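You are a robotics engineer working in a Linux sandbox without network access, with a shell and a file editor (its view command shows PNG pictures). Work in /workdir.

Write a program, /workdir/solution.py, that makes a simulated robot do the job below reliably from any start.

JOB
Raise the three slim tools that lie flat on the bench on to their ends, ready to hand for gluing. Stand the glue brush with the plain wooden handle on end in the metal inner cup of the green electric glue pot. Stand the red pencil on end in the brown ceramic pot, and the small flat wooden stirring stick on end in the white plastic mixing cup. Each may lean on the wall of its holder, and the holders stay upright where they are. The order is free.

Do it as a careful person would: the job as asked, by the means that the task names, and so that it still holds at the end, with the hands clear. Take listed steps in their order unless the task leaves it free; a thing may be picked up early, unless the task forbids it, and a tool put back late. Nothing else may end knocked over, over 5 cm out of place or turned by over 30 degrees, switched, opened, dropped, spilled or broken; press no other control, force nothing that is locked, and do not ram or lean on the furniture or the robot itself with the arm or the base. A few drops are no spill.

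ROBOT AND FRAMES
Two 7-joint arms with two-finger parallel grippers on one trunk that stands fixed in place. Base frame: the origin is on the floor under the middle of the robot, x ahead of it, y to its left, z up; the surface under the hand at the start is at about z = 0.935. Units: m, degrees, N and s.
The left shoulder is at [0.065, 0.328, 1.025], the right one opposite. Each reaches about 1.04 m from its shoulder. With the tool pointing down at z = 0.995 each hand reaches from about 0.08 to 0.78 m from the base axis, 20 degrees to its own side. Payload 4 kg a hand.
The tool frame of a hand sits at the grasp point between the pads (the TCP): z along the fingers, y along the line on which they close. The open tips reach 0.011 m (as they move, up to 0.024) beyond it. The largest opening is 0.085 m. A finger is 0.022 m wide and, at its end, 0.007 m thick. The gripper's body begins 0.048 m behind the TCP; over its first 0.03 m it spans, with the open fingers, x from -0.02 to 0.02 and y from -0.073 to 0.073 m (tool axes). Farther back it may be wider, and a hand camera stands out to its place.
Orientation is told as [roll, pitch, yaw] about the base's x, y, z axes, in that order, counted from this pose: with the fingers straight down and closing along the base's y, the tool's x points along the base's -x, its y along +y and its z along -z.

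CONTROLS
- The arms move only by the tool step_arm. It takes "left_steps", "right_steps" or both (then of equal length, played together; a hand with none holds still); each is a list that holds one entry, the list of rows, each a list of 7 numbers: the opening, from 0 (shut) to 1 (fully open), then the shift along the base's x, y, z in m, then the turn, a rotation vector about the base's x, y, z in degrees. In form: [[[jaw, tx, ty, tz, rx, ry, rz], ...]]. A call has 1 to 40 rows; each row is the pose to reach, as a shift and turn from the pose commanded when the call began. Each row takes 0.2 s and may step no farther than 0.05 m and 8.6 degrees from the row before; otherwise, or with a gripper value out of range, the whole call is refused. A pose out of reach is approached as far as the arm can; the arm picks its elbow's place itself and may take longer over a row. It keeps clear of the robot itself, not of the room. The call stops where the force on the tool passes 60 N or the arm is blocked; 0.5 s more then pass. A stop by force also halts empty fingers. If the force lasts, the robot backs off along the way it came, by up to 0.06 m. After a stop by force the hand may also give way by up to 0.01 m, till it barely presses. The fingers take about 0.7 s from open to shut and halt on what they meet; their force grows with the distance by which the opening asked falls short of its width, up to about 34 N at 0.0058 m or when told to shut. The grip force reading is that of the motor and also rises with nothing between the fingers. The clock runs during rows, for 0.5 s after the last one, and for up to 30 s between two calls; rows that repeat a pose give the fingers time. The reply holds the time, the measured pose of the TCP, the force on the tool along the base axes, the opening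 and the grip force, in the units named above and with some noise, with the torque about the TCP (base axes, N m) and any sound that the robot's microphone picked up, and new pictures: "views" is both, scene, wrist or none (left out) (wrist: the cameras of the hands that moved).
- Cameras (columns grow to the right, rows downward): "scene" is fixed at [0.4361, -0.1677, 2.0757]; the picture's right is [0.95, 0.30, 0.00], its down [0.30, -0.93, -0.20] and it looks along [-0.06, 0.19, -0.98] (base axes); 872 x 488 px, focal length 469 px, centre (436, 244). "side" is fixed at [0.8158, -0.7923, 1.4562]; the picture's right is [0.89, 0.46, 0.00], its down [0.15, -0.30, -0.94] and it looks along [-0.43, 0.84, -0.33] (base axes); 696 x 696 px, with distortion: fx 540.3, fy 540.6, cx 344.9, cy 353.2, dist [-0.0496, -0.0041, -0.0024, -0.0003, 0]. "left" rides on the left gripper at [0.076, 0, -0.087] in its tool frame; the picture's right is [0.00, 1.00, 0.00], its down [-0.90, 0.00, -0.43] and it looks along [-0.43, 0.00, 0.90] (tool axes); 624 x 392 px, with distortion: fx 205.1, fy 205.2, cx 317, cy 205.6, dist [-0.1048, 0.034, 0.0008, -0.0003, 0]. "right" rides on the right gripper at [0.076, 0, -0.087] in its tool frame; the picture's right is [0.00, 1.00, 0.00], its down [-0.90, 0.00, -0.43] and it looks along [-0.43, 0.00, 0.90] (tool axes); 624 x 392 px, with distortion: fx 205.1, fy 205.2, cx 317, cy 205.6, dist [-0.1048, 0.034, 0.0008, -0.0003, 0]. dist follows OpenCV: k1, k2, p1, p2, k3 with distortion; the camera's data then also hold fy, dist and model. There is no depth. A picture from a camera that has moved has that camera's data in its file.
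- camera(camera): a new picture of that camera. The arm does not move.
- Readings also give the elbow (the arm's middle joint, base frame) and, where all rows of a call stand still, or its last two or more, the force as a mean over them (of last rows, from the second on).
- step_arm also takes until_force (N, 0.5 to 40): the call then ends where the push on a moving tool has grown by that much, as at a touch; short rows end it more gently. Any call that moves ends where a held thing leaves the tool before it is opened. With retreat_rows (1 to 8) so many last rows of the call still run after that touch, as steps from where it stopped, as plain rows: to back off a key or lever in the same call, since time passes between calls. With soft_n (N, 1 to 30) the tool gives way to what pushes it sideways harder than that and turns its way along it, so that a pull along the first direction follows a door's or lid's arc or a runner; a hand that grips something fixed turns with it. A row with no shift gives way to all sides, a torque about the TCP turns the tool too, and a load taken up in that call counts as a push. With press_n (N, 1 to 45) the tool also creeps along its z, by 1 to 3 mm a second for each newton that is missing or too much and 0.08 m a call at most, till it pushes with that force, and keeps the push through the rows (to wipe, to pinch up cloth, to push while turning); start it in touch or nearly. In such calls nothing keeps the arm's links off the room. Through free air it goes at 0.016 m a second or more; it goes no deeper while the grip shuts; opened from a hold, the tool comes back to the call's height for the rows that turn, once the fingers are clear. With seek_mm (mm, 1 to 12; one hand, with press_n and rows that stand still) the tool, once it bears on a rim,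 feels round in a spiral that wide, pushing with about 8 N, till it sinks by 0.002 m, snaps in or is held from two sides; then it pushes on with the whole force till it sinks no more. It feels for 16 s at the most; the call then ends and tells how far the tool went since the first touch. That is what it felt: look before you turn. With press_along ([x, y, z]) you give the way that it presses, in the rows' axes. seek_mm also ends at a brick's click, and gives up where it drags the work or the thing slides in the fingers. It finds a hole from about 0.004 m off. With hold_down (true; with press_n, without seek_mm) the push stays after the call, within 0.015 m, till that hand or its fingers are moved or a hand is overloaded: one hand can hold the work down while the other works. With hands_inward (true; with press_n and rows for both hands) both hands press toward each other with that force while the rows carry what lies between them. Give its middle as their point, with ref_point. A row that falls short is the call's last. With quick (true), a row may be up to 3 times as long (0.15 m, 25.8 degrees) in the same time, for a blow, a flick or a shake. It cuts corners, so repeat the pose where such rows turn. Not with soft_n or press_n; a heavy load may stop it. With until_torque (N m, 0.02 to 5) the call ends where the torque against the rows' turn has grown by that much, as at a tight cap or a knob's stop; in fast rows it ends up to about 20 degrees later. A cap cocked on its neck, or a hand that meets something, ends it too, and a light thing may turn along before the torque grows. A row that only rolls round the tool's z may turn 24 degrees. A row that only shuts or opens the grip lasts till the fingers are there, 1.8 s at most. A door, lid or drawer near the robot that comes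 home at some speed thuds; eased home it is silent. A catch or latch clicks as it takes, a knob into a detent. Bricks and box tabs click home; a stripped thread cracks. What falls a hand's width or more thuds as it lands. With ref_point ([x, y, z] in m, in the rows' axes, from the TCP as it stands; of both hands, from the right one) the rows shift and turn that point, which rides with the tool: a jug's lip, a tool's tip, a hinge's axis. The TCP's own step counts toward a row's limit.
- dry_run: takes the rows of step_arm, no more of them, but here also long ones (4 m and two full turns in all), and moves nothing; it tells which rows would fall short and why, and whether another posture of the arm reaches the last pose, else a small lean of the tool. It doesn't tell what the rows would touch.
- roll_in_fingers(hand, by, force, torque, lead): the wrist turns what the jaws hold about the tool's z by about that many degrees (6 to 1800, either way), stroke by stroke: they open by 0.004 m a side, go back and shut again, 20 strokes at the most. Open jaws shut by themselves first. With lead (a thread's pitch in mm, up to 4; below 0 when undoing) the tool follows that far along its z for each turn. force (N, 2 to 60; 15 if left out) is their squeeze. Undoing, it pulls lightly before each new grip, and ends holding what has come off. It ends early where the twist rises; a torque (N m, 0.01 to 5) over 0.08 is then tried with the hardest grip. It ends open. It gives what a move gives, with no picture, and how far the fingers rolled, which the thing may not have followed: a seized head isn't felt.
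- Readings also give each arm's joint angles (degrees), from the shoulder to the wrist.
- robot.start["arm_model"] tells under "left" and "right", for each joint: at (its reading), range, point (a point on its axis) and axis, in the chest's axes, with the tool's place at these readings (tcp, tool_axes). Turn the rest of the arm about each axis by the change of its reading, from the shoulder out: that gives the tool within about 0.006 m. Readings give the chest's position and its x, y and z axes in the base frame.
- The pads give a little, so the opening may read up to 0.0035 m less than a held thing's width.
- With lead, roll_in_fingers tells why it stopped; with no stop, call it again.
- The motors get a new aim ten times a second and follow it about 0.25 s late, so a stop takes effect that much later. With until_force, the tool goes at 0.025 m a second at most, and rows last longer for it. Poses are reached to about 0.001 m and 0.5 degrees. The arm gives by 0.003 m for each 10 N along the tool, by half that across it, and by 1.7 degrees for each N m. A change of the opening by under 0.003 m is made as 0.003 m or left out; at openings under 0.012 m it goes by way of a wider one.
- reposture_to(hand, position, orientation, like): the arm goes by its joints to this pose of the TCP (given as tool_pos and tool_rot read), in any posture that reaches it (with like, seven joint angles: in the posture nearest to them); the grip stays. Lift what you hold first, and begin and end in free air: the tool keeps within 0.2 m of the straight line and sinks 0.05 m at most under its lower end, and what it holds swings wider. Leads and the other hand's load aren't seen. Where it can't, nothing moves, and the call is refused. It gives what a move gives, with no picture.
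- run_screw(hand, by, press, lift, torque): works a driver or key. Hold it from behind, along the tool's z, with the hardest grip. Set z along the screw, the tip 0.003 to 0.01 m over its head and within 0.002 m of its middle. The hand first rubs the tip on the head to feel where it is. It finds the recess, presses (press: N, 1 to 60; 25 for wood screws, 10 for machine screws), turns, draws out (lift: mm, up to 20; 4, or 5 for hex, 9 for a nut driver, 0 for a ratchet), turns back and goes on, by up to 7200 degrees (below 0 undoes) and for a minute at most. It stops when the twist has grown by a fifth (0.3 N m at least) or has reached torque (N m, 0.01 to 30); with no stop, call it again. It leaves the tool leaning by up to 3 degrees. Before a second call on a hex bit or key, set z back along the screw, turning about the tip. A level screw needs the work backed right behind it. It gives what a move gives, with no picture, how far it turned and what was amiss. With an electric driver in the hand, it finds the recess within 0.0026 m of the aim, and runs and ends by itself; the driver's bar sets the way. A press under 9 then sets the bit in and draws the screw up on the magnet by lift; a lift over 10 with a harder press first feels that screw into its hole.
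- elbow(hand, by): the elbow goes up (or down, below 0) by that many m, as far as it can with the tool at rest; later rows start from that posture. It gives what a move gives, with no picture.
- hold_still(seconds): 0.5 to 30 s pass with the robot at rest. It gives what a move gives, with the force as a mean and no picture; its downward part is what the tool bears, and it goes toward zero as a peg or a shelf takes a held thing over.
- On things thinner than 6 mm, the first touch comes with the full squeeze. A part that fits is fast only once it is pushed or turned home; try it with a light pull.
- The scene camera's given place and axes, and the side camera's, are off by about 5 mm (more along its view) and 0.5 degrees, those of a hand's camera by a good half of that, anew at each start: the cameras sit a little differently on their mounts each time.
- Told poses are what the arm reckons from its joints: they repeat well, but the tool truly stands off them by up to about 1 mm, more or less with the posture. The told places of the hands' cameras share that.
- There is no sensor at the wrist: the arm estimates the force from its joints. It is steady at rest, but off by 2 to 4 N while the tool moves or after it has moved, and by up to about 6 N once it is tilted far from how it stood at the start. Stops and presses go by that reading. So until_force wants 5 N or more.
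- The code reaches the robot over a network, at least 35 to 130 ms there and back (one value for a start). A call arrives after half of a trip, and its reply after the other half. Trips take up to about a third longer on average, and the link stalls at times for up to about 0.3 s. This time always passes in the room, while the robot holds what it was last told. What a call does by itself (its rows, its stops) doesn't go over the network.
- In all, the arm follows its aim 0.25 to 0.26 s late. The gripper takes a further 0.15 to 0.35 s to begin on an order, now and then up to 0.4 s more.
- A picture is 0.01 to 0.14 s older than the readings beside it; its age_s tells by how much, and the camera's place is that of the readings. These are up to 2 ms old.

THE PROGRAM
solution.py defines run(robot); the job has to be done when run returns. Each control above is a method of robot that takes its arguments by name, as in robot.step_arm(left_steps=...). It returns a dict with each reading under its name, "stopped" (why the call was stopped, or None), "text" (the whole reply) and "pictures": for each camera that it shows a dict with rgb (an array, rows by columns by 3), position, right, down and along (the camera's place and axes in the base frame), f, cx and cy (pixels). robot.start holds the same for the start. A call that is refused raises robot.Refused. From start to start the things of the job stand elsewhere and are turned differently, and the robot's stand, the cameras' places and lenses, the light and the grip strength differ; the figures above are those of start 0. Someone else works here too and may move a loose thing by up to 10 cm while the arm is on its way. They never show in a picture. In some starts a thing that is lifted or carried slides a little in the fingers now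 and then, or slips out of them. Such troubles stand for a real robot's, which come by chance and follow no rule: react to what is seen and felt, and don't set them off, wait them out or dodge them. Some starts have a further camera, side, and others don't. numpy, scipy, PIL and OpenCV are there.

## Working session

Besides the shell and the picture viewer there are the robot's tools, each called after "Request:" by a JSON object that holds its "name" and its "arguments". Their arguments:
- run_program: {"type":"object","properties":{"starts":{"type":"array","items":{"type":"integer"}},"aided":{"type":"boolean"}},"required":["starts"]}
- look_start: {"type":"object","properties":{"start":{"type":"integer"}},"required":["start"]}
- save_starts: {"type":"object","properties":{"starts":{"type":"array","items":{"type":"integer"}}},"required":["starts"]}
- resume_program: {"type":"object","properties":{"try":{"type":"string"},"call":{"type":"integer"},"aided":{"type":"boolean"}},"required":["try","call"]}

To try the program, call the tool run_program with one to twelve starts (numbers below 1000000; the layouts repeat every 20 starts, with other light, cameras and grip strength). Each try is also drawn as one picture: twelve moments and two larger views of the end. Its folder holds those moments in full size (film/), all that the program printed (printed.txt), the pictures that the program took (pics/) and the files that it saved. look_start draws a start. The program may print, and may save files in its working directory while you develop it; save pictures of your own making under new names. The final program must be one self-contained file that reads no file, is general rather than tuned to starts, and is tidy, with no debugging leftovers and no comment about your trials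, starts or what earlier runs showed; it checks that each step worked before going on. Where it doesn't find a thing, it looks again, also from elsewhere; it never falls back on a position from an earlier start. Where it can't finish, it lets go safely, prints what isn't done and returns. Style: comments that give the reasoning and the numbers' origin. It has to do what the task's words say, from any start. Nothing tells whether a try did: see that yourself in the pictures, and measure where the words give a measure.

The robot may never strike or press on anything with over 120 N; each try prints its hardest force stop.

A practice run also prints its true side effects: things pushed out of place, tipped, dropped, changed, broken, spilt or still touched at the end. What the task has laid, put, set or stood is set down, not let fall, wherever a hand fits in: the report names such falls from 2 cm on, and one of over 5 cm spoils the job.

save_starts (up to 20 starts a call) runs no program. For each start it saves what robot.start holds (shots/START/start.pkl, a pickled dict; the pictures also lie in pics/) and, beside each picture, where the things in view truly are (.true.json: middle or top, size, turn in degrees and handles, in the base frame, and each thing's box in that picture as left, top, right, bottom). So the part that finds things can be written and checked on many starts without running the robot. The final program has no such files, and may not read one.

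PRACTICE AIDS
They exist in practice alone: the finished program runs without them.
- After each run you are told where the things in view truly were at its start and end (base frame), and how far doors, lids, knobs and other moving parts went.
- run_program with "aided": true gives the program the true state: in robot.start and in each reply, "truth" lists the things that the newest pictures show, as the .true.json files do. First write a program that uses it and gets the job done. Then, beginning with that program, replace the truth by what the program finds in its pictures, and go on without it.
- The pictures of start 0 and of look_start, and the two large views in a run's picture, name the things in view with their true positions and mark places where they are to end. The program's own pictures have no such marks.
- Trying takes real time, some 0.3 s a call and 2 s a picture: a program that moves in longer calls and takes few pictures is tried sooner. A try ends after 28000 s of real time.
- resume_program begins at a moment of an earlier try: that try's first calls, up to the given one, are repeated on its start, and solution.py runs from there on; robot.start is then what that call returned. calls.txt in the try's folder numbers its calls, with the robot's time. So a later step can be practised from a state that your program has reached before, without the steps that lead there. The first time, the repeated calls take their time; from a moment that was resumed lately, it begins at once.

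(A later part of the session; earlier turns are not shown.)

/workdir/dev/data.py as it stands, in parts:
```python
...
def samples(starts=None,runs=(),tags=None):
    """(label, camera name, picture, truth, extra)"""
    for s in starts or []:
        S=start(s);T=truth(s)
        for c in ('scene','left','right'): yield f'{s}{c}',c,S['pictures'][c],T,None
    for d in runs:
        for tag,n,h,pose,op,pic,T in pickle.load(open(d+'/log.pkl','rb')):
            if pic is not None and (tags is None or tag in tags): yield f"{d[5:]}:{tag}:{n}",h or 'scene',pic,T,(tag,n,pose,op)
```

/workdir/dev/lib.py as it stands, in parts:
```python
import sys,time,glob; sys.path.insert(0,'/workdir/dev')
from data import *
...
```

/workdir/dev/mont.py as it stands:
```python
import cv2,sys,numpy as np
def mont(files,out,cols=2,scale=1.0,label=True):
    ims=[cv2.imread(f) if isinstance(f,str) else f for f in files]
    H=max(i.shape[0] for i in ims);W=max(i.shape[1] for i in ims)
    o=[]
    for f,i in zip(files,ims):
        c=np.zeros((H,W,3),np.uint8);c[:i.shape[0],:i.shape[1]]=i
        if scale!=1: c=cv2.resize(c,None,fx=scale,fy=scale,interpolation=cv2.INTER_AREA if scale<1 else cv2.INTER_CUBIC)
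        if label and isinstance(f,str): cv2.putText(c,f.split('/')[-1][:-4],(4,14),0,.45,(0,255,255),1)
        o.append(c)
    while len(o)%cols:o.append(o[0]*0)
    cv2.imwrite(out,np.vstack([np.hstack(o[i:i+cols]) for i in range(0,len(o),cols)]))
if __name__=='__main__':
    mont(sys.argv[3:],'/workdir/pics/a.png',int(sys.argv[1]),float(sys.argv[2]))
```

Request:
{"name": "run_program", "arguments": {"starts": [9,10], "aided": true}}

```text
start 9: the program ran to its end; ended at 166 s after 70 calls; force stops 0; side effects: none; picture: runs/007_start9/film.png
truly, at the start (base frame, m): glue brush middle [0.35, 0.183, 0.943], turned -90.0 degrees; glue pot liner middle [0.775, 0.1, 1.056], turned -90.0 degrees; stirring stick middle [0.391, 0.224, 0.938], turned 172.0 degrees; mixing cup middle [0.456, 0.093, 0.978], turned -65.0 degrees; pencil middle [0.489, -0.308, 0.939], turned 82.0 degrees; brush jar middle [0.453, -0.097, 0.977], turned -60.0 degrees; kitchen scale tare button middle [0.584, 0.375, 0.954], slid to -0.0 (shut 0.0, open 0.002); white keytop middle [0.65, -0.35, 0.956], turned -90.0 degrees; white keytop middle [0.65, -0.385, 0.956], turned -90.0 degrees; white keytop middle [0.65, -0.42, 0.956], turned -90.0 degrees; white keytop middle [0.65, -0.455, 0.956], turned -90.0 degrees; white keytop middle [0.65, -0.49, 0.956], turned -90.0 degrees; white keytop middle [0.65, -0.525, 0.956], turned -90.0 degrees; kitchen scale middle [0.67, 0.43, 0.944], turned -90.0 degrees; keytop rack middle [0.647, -0.49, 0.95], turned -90.0 degrees; key lead middle [0.682, -0.262, 0.944], turned -90.0 degrees
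truly, at the end (base frame, m): glue brush middle [0.767, 0.141, 1.087], turned 74.0 degrees; glue pot liner middle [0.775, 0.1, 1.056], turned -90.0 degrees; stirring stick middle [0.439, 0.08, 1.007], turned -142.0 degrees; mixing cup middle [0.456, 0.093, 0.978], turned -65.0 degrees; pencil middle [0.447, -0.115, 1.014], turned 76.0 degrees; brush jar middle [0.453, -0.097, 0.977], turned -60.0 degrees; polishing rag middle [0.412, 0.695, 0.938], its own corners [[0.301, 0.782, 0.938], [0.328, 0.585, 0.941], [0.523, 0.611, 0.939], [0.499, 0.805, 0.938]], 100% lying open; white keytop middle [0.65, -0.455, 0.956], turned -90.0 degrees; white keytop middle [0.65, -0.49, 0.956], turned -90.0 degrees; white keytop middle [0.65, -0.42, 0.956], turned -90.0 degrees; white keytop middle [0.65, -0.525, 0.956], turned -90.0 degrees; white keytop middle [0.65, -0.385, 0.956], turned -90.0 degrees; white keytop middle [0.65, -0.56, 0.956], turned -90.0 degrees; white keytop middle [0.65, -0.35, 0.956], turned -90.0 degrees; sanding block middle [0.6, 0.63, 0.95], turned -10.0 degrees; white keytop middle [0.65, -0.595, 0.956], turned -90.0 degrees
truly, parts that move: kitchen scale tare button slides from 0 (shut) to 2 (open) mm: -0 at the start, -0 to -0 on the way, -0 at the end; dial turns from 0 (shut) to 355 (open) degrees: 0 at the start, 0 to 0 on the way, 0 at the end; glue pot switch turns from -14 (shut) to 14 (open) degrees: -14 at the start, -14 to -14 on the way, -14 at the end; jacket thermometer needle turns from 0 (shut) to 270 (open) degrees: 0 at the start, 0 to 0 on the way, 0 at the end

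start 10: the program ran to its end; ended at 212 s after 88 calls; force stops 0; side effects: none; picture: runs/007_start10/film.png
truly, at the start (base frame, m): glue brush middle [0.3, 0.233, 0.943], turned -90.0 degrees; glue pot liner middle [0.725, 0.15, 1.056], turned -90.0 degrees; stirring stick middle [0.296, 0.071, 0.938], turned 49.0 degrees; mixing cup middle [0.414, 0.141, 0.978], turned -102.0 degrees; pencil middle [0.346, -0.062, 0.939], turned -13.0 degrees; brush jar middle [0.402, -0.216, 0.977], turned 176.0 degrees; kitchen scale tare button middle [0.534, 0.425, 0.954], slid to -0.0 (shut 0.0, open 0.002); white keytop middle [0.6, -0.335, 0.956], turned -90.0 degrees; white keytop middle [0.6, -0.37, 0.956], turned -90.0 degrees; white keytop middle [0.6, -0.3, 0.956], turned -90.0 degrees; white keytop middle [0.6, -0.405, 0.956], turned -90.0 degrees; white keytop middle [0.6, -0.44, 0.956], turned -90.0 degrees; white keytop middle [0.6, -0.475, 0.956], turned -90.0 degrees; keytop rack middle [0.597, -0.44, 0.95], turned -90.0 degrees; white keytop middle [0.6, -0.51, 0.956], turned -90.0 degrees; white keytop middle [0.6, -0.545, 0.956], turned -90.0 degrees
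truly, at the end (base frame, m): glue brush middle [0.691, 0.174, 1.088], turned 87.0 degrees; glue pot liner middle [0.725, 0.15, 1.056], turned -90.0 degrees; stirring stick middle [0.402, 0.12, 1.006], turned 25.0 degrees; mixing cup middle [0.422, 0.129, 0.978], turned -94.0 degrees; pencil middle [0.395, -0.234, 1.015], turned 80.0 degrees; brush jar middle [0.402, -0.216, 0.977], turned 176.0 degrees; kitchen scale tare button middle [0.534, 0.425, 0.954], slid to -0.0 (shut 0.0, open 0.002); white keytop middle [0.6, -0.475, 0.956], turned -90.0 degrees; white keytop middle [0.6, -0.44, 0.956], turned -90.0 degrees; white keytop middle [0.6, -0.51, 0.956], turned -90.0 degrees; white keytop middle [0.6, -0.405, 0.956], turned -90.0 degrees; white keytop middle [0.6, -0.545, 0.956], turned -90.0 degrees; white keytop middle [0.6, -0.37, 0.956], turned -90.0 degrees; polishing rag middle [0.362, 0.745, 0.938], its own corners [[0.251, 0.832, 0.938], [0.278, 0.635, 0.941], [0.473, 0.661, 0.939], [0.449, 0.855, 0.938]], 100% lying open; white keytop middle [0.6, -0.58, 0.956], turned -90.0 degrees; white keytop middle [0.6, -0.335, 0.956], turned -90.0 degrees
truly, parts that move: kitchen scale tare button slides from 0 (shut) to 2 (open) mm: -0 at the start, -0 to -0 on the way, -0 at the end; dial turns from 0 (shut) to 355 (open) degrees: 0 at the start, 0 to 0 on the way, 0 at the end; glue pot switch turns from -14 (shut) to 14 (open) degrees: -14 at the start, -14 to -14 on the way, -14 at the end; ink pad lid turns from 0 (shut) to 165 (open) degrees: -0 at the start, -0 to -0 on the way, -0 at the end; jacket thermometer needle turns from 0 (shut) to 270 (open) degrees: 0 at the start, 0 to 0 on the way, 0 at the end
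```

```bash
cd /workdir; cut -c1-170 runs/007_start10/lines.txt; grep -E '!!|END|standing|plan' runs/007_start9/lines.txt | cut -c1-200
```

```text
   0.0 == glue brush
   8.4    match 0 survey/overview/find glue pot 0.78 [0.729 0.149] err 4
   8.4    match 0 survey/overview/find mixing cup 0.97 [0.419 0.139] err 6
   8.4    match 0 survey/overview/find brown pot 1.00 [ 0.409 -0.218] err 8
   8.4    match 0 survey/overview/find glue brush 0.94 [  0.307   0.228 180.777] err 9
   8.4    match 0 survey/overview/find stirring stick 0.88 [ 0.303  0.068 49.217] err 8
   8.4    match 0 survey/overview/find pencil 0.74 [  0.352  -0.064 167.662] err 6
  14.5    match 1 survey/locate/find glue pot 0.54 [0.724 0.149] err 2
  14.5    match 1 survey/locate/find mixing cup -0.00 [0.728 0.149] err 315
  14.5    match 1 survey/locate/find brown pot 0.00 [0.728 0.149] err 489
  14.5    match 1 survey/locate/find glue brush -0.00 [  0.729   0.149 177.986] err 437
  14.5    match 1 survey/locate/find stirring stick 0.00 [ 0.728  0.149 87.996] err 439
  14.5    match 1 survey/locate/find pencil 0.00 [  0.729   0.149 177.986] err 437
  17.3    match 2 survey/locate/find mixing cup 1.00 [0.413 0.14 ] err 1
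  17.3    match 2 survey/locate/find brown pot 0.46 [0.403 0.136] err 352
  17.3    match 2 survey/locate/find glue brush 0.76 [  0.301   0.231 179.347] err 2
  17.3    match 2 survey/locate/find stirring stick 0.32 [ 0.243  0.218 14.871] err 157
  17.3    match 2 survey/locate/find pencil 0.36 [ 0.309  0.034 67.026] err 103
  23.1    match 3 survey/locate/find brown pot 1.00 [ 0.4   -0.219] err 3
  23.1    match 3 survey/locate/find stirring stick 0.26 [  0.478  -0.043 115.509] err 214
  23.1    match 3 survey/locate/find pencil 0.36 [  0.482  -0.04  290.786] err 138
  30.1  plan (23.8, 'left', (False, 0, 0.055), False, [34.0, -13.0, 5.0, 115.0, 1.0, 78.0, -29.0])
  30.1    match 4 fetch/find mixing cup 0.30 [0.433 0.129] err 22
  30.1    match 4 fetch/find brown pot 0.30 [ 0.386 -0.219] err 16
  30.1    match 4 fetch/find glue brush 0.92 [  0.301   0.231 180.247] err 2
  32.3    match 5 fetch/find glue brush 0.67 [  0.299   0.231 180.398] err 2
  38.5  fetched True
  44.4    inhand stand/bring [57.  -1.  15.8] nominal [55.  -0.  16.5] op 0.012 tilt 48
  44.4    match 6 stand/bring/find glue pot 0.30 [0.601 0.04 ] err 166
  44.4    inhand stand/bring/overview [57.  -1.  15.8] nominal [55.  -0.  16.5] op 0.012 tilt 48
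  44.4    match 7 stand/bring/overview/find glue pot 0.30 [ 1.159 -0.375] err 681
  45.8    inhand stand/bring [57.  -0.8 15.9] nominal [55.  -0.  16.5] op 0.012 tilt 48
  45.8    match 8 stand/bring/find glue pot 0.30 [0.601 0.039] err 166
  45.8    inhand stand/bring/overview [57.  -0.8 15.9] nominal [55.  -0.  16.5] op 0.012 tilt 48
  45.8    match 9 stand/bring/overview/find glue pot 0.30 [ 1.159 -0.375] err 681
  47.2    inhand stand/bring [57.  -0.8 15.9] nominal [55.  -0.  16.5] op 0.012 tilt 48
  47.2    match 10 stand/bring/find glue pot 0.30 [0.601 0.039] err 166
  47.2    inhand stand/bring/overview [57.  -0.8 15.9] nominal [55.  -0.  16.5] op 0.012 tilt 48
  47.2    match 11 stand/bring/overview/find glue pot 0.30 [ 1.159 -0.375] err 681
  47.2  stood False
  51.5 !!SHORT put_back [  0.521   0.168   1.221  78.621 -26.601  -0.358] [  0.244   0.231   0.98  180.398   0.      0.   ] [ 47.8  35.8  42.5  33.6   3.8 117.8  91.8] cl
left_tool_pos: [0.5209, 0.168, 1.2213]
left_tool_rot: [-0.4, -26.6, 78.8]
left_ft_force: [1.9, 1.8, 0.5]
left_ft_torque: [-0.32, 0.17, 0.1]
left_opening: 0.012
left_gripper_force: 24.9
lef
  77.3 !!HOLDER SHIFT mixing cup [0.414, 0.141, 0.978] [0.422, 0.129, 0.978] 1
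  88.5 == glue brush
  92.6    match 12 survey/overview/find glue pot 0.78 [0.728 0.149] err 4
  92.6    match 12 survey/overview/find mixing cup 0.96 [0.427 0.126] err 5
  92.6    match 12 survey/overview/find brown pot 1.00 [ 0.409 -0.218] err 8
  92.6    match 12 survey/overview/find glue brush 0.96 [  0.309   0.226 179.742] err 8
  92.6    match 12 survey/overview/find stirring stick 0.87 [ 0.303  0.068 49.01 ] err 8
  92.6    match 12 survey/overview/find pencil 0.74 [  0.352  -0.064 167.426] err 6
 107.8  plan (23.3, 'left', (False, 15, 0.04), True, [-102.0, 23.0, -154.0, 121.0, 23.0, 71.0, -58.0])
 107.8    match 13 fetch/find mixing cup 0.65 [0.423 0.127] err 2
 107.8    match 13 fetch/find brown pot 0.30 [ 0.386 -0.219] err 16
 107.8    match 13 fetch/find glue brush 0.95 [  0.303   0.228 180.556] err 3
 110.0    match 14 fetch/find glue brush 0.83 [  0.304   0.228 182.036] err 3
 116.3  fetched True
 122.5    inhand stand/bring [38.9 -0.6 29.5] nominal [39.8 -0.  29.9] op 0.0131 tilt 33
 122.5    match 15 stand/bring/find glue pot 0.49 [0.723 0.149] err 2
 130.8    inhand stand/overview [38.7 -0.2 29.6] nominal [39.8 -0.  29.9] op 0.0131 tilt 12
 130.8    match 16 stand/overview/find glue pot 0.51 [0.729 0.148] err 4
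 134.6  stood True
 134.6    standing 17 glue brush 1.00 lean 39 true 12 [0.987, 1.188]
 134.6 == stirring stick
 138.9    match 18 survey/overview/find glue pot 0.72 [0.728 0.149] err 4
 138.9    match 18 survey/overview/find mixing cup 0.95 [0.427 0.126] err 5
 138.9    match 18 survey/overview/find brown pot 1.00 [ 0.409 -0.218] err 8
 138.9    match 18 survey/overview/find stirring stick 0.87 [ 0.303  0.068 49.288] err 8
 138.9    match 18 survey/overview/find pencil 0.72 [  0.352  -0.064 167.77 ] err 6
 144.9  plan (6.9, 'right', (True, 30, 0.034), False, [47.0, -3.0, -18.0, 114.0, 10.0, 40.0, -21.0])
 144.9    match 19 fetch/find mixing cup 0.51 [0.417 0.125] err 7
 144.9    match 19 fetch/find brown pot 0.36 [ 0.356 -0.125] err 102
 144.9    match 19 fetch/find stirring stick 0.87 [ 0.296  0.071 48.432] err 0
 147.1    match 20 fetch/find stirring stick 0.85 [ 0.296  0.072 48.564] err 1
 153.4  fetched True
 159.8    inhand stand/bring [28.   0.  43.3] nominal [27.9  0.  43.6] op 0.012 tilt 72
 159.8    match 21 stand/bring/find mixing cup 0.63 [0.424 0.129] err 2
 167.0    inhand stand/overview [27.8 -0.2 44. ] nominal [27.9  0.  43.6] op 0.012 tilt 103
 167.0    match 22 stand/overview/find mixing cup 0.75 [0.427 0.126] err 6
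 170.8  stood True
 170.8    standing 23 stirring stick 1.00 lean 38 true 125 [0.939, 1.074]
 170.8 == pencil
 175.7    match 24 survey/overview/find glue pot 0.72 [0.729 0.149] err 4
 175.7    match 24 survey/overview/find mixing cup 0.84 [0.427 0.126] err 6
 175.7    match 24 survey/overview/find brown pot 1.00 [ 0.41  -0.218] err 8
 175.7    match 24 survey/overview/find pencil 0.75 [  0.352  -0.064 167.599] err 6
 184.0  plan (4.6, 'right', (False, 30, 0.032), False, [26.0, 9.0, -52.0, 106.0, 39.0, 73.0, -103.0])
 184.0    match 25 fetch/find mixing cup 0.41 [0.416 0.12 ] err 10
 184.0    match 25 fetch/find brown pot 1.00 [ 0.401 -0.21 ] err 6
 184.0    match 25 fetch/find pencil 1.00 [  0.347  -0.061 167.322] err 1
 186.1    match 26 fetch/find pencil 0.99 [  0.347  -0.061 167.355] err 1
 192.5  fetched True
 197.0    inhand stand/bring [25.4  0.3 41.3] nominal [26.7 -0.  41.7] op 0.0077 tilt 72
 197.0    match 27 stand/bring/find brown pot 0.87 [ 0.403 -0.214] err 2
 204.0    inhand stand/overview [25.9  0.6 41.4] nominal [26.7 -0.  41.7] op 0.0077 tilt 100
 204.0    match 28 stand/overview/find brown pot 0.95 [ 0.409 -0.219] err 8
 208.0  stood True
 208.0    standing 29 pencil 1.00 lean 31 true 118 [0.937, 1.092]
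 211.5 END cpu 15 [('glue brush', 12), ('stirring stick', 125), ('pencil', 118)]
  27.9    match 3 survey/locate/find pencil 0.74 [ 0.494 -0.263 82.058] err 46 !!FALSE
  46.7  plan (31.2, 'left', (False, 15, 0.07), True, [-99.0, 15.0, -151.0, 117.0, 20.0, 69.0, -58.0])
  74.6    standing 8 glue brush 1.00 lean 43 true 15 [0.987, 1.186]
  88.6  plan (9.5, 'left', (False, 15, 0.06), False, [-93.0, 20.0, -134.0, 116.0, 24.0, 67.0, -40.0])
  90.8 !!TOOL SHIFT stirring stick [0.391, 0.224, 0.938] [0.357, 0.182, 0.938] 172.0 172.0
  98.0  plan (6.0, 'left', (False, 15, 0.047), False, [-93.0, 17.0, -140.0, 116.0, 22.0, 67.0, -46.0])
 124.9    standing 17 stirring stick 0.88 lean 5 true 125 [0.939, 1.074]
 135.2  plan (24.4, 'right', (False, 30, 0.06), False, [107.0, -41.0, 100.0, 87.0, 11.0, 79.0, 79.0])
 162.2    standing 23 pencil 0.92 lean 31 true 119 [0.937, 1.091]
 165.9 END cpu 12 [('glue brush', 15), ('stirring stick', 125), ('pencil', 119)]
```

```bash
cd /workdir; cat > dev/show.py <<'E'
import sys,pickle,glob; sys.path.insert(0,'/workdir/dev')
from mont import *
# usage: show.py cols scale run:idx,idx ...
L=[]
for a in sys.argv[3:]:
    r,ix=a.split(':'); d=glob.glob('/workdir/runs/'+r.replace('_','_start'))[0]; LOG=pickle.load(open(d+'/log.pkl','rb'))
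    for i in ix.split(','):
        im=LOG[int(i)][5]['rgb'][...,::-1].copy()
        if im.shape[1]!=624: im=cv2.resize(im,(624,349),interpolation=cv2.INTER_AREA)
        cv2.putText(im,f'{r}:{i} {LOG[int(i)][0]}',(4,14),0,.45,(0,255,0),1); L.append(im)
mont(L,'/workdir/pics/a.png',int(sys.argv[1]),float(sys.argv[2]))
E
grep -E "glue pot" runs/007_start9/lines.txt | cut -c1-120; python3 dev/show.py 3 1 007_10:1,6,15,21,27,17 007_9:1,6,17
```

```text
   8.0    match 0 survey/overview/find glue pot 0.78 [0.777 0.097] err 3
  15.1    match 1 survey/locate/find glue pot 0.75 [0.778 0.097] err 4
  61.8    match 6 stand/bring/find glue pot 0.63 [0.777 0.096] err 4
  70.5    match 7 stand/overview/find glue pot 0.55 [0.776 0.097] err 3
  79.7    match 9 survey/overview/find glue pot 0.70 [0.777 0.097] err 3
 129.8    match 18 survey/overview/find glue pot 0.71 [0.777 0.097] err 3
```

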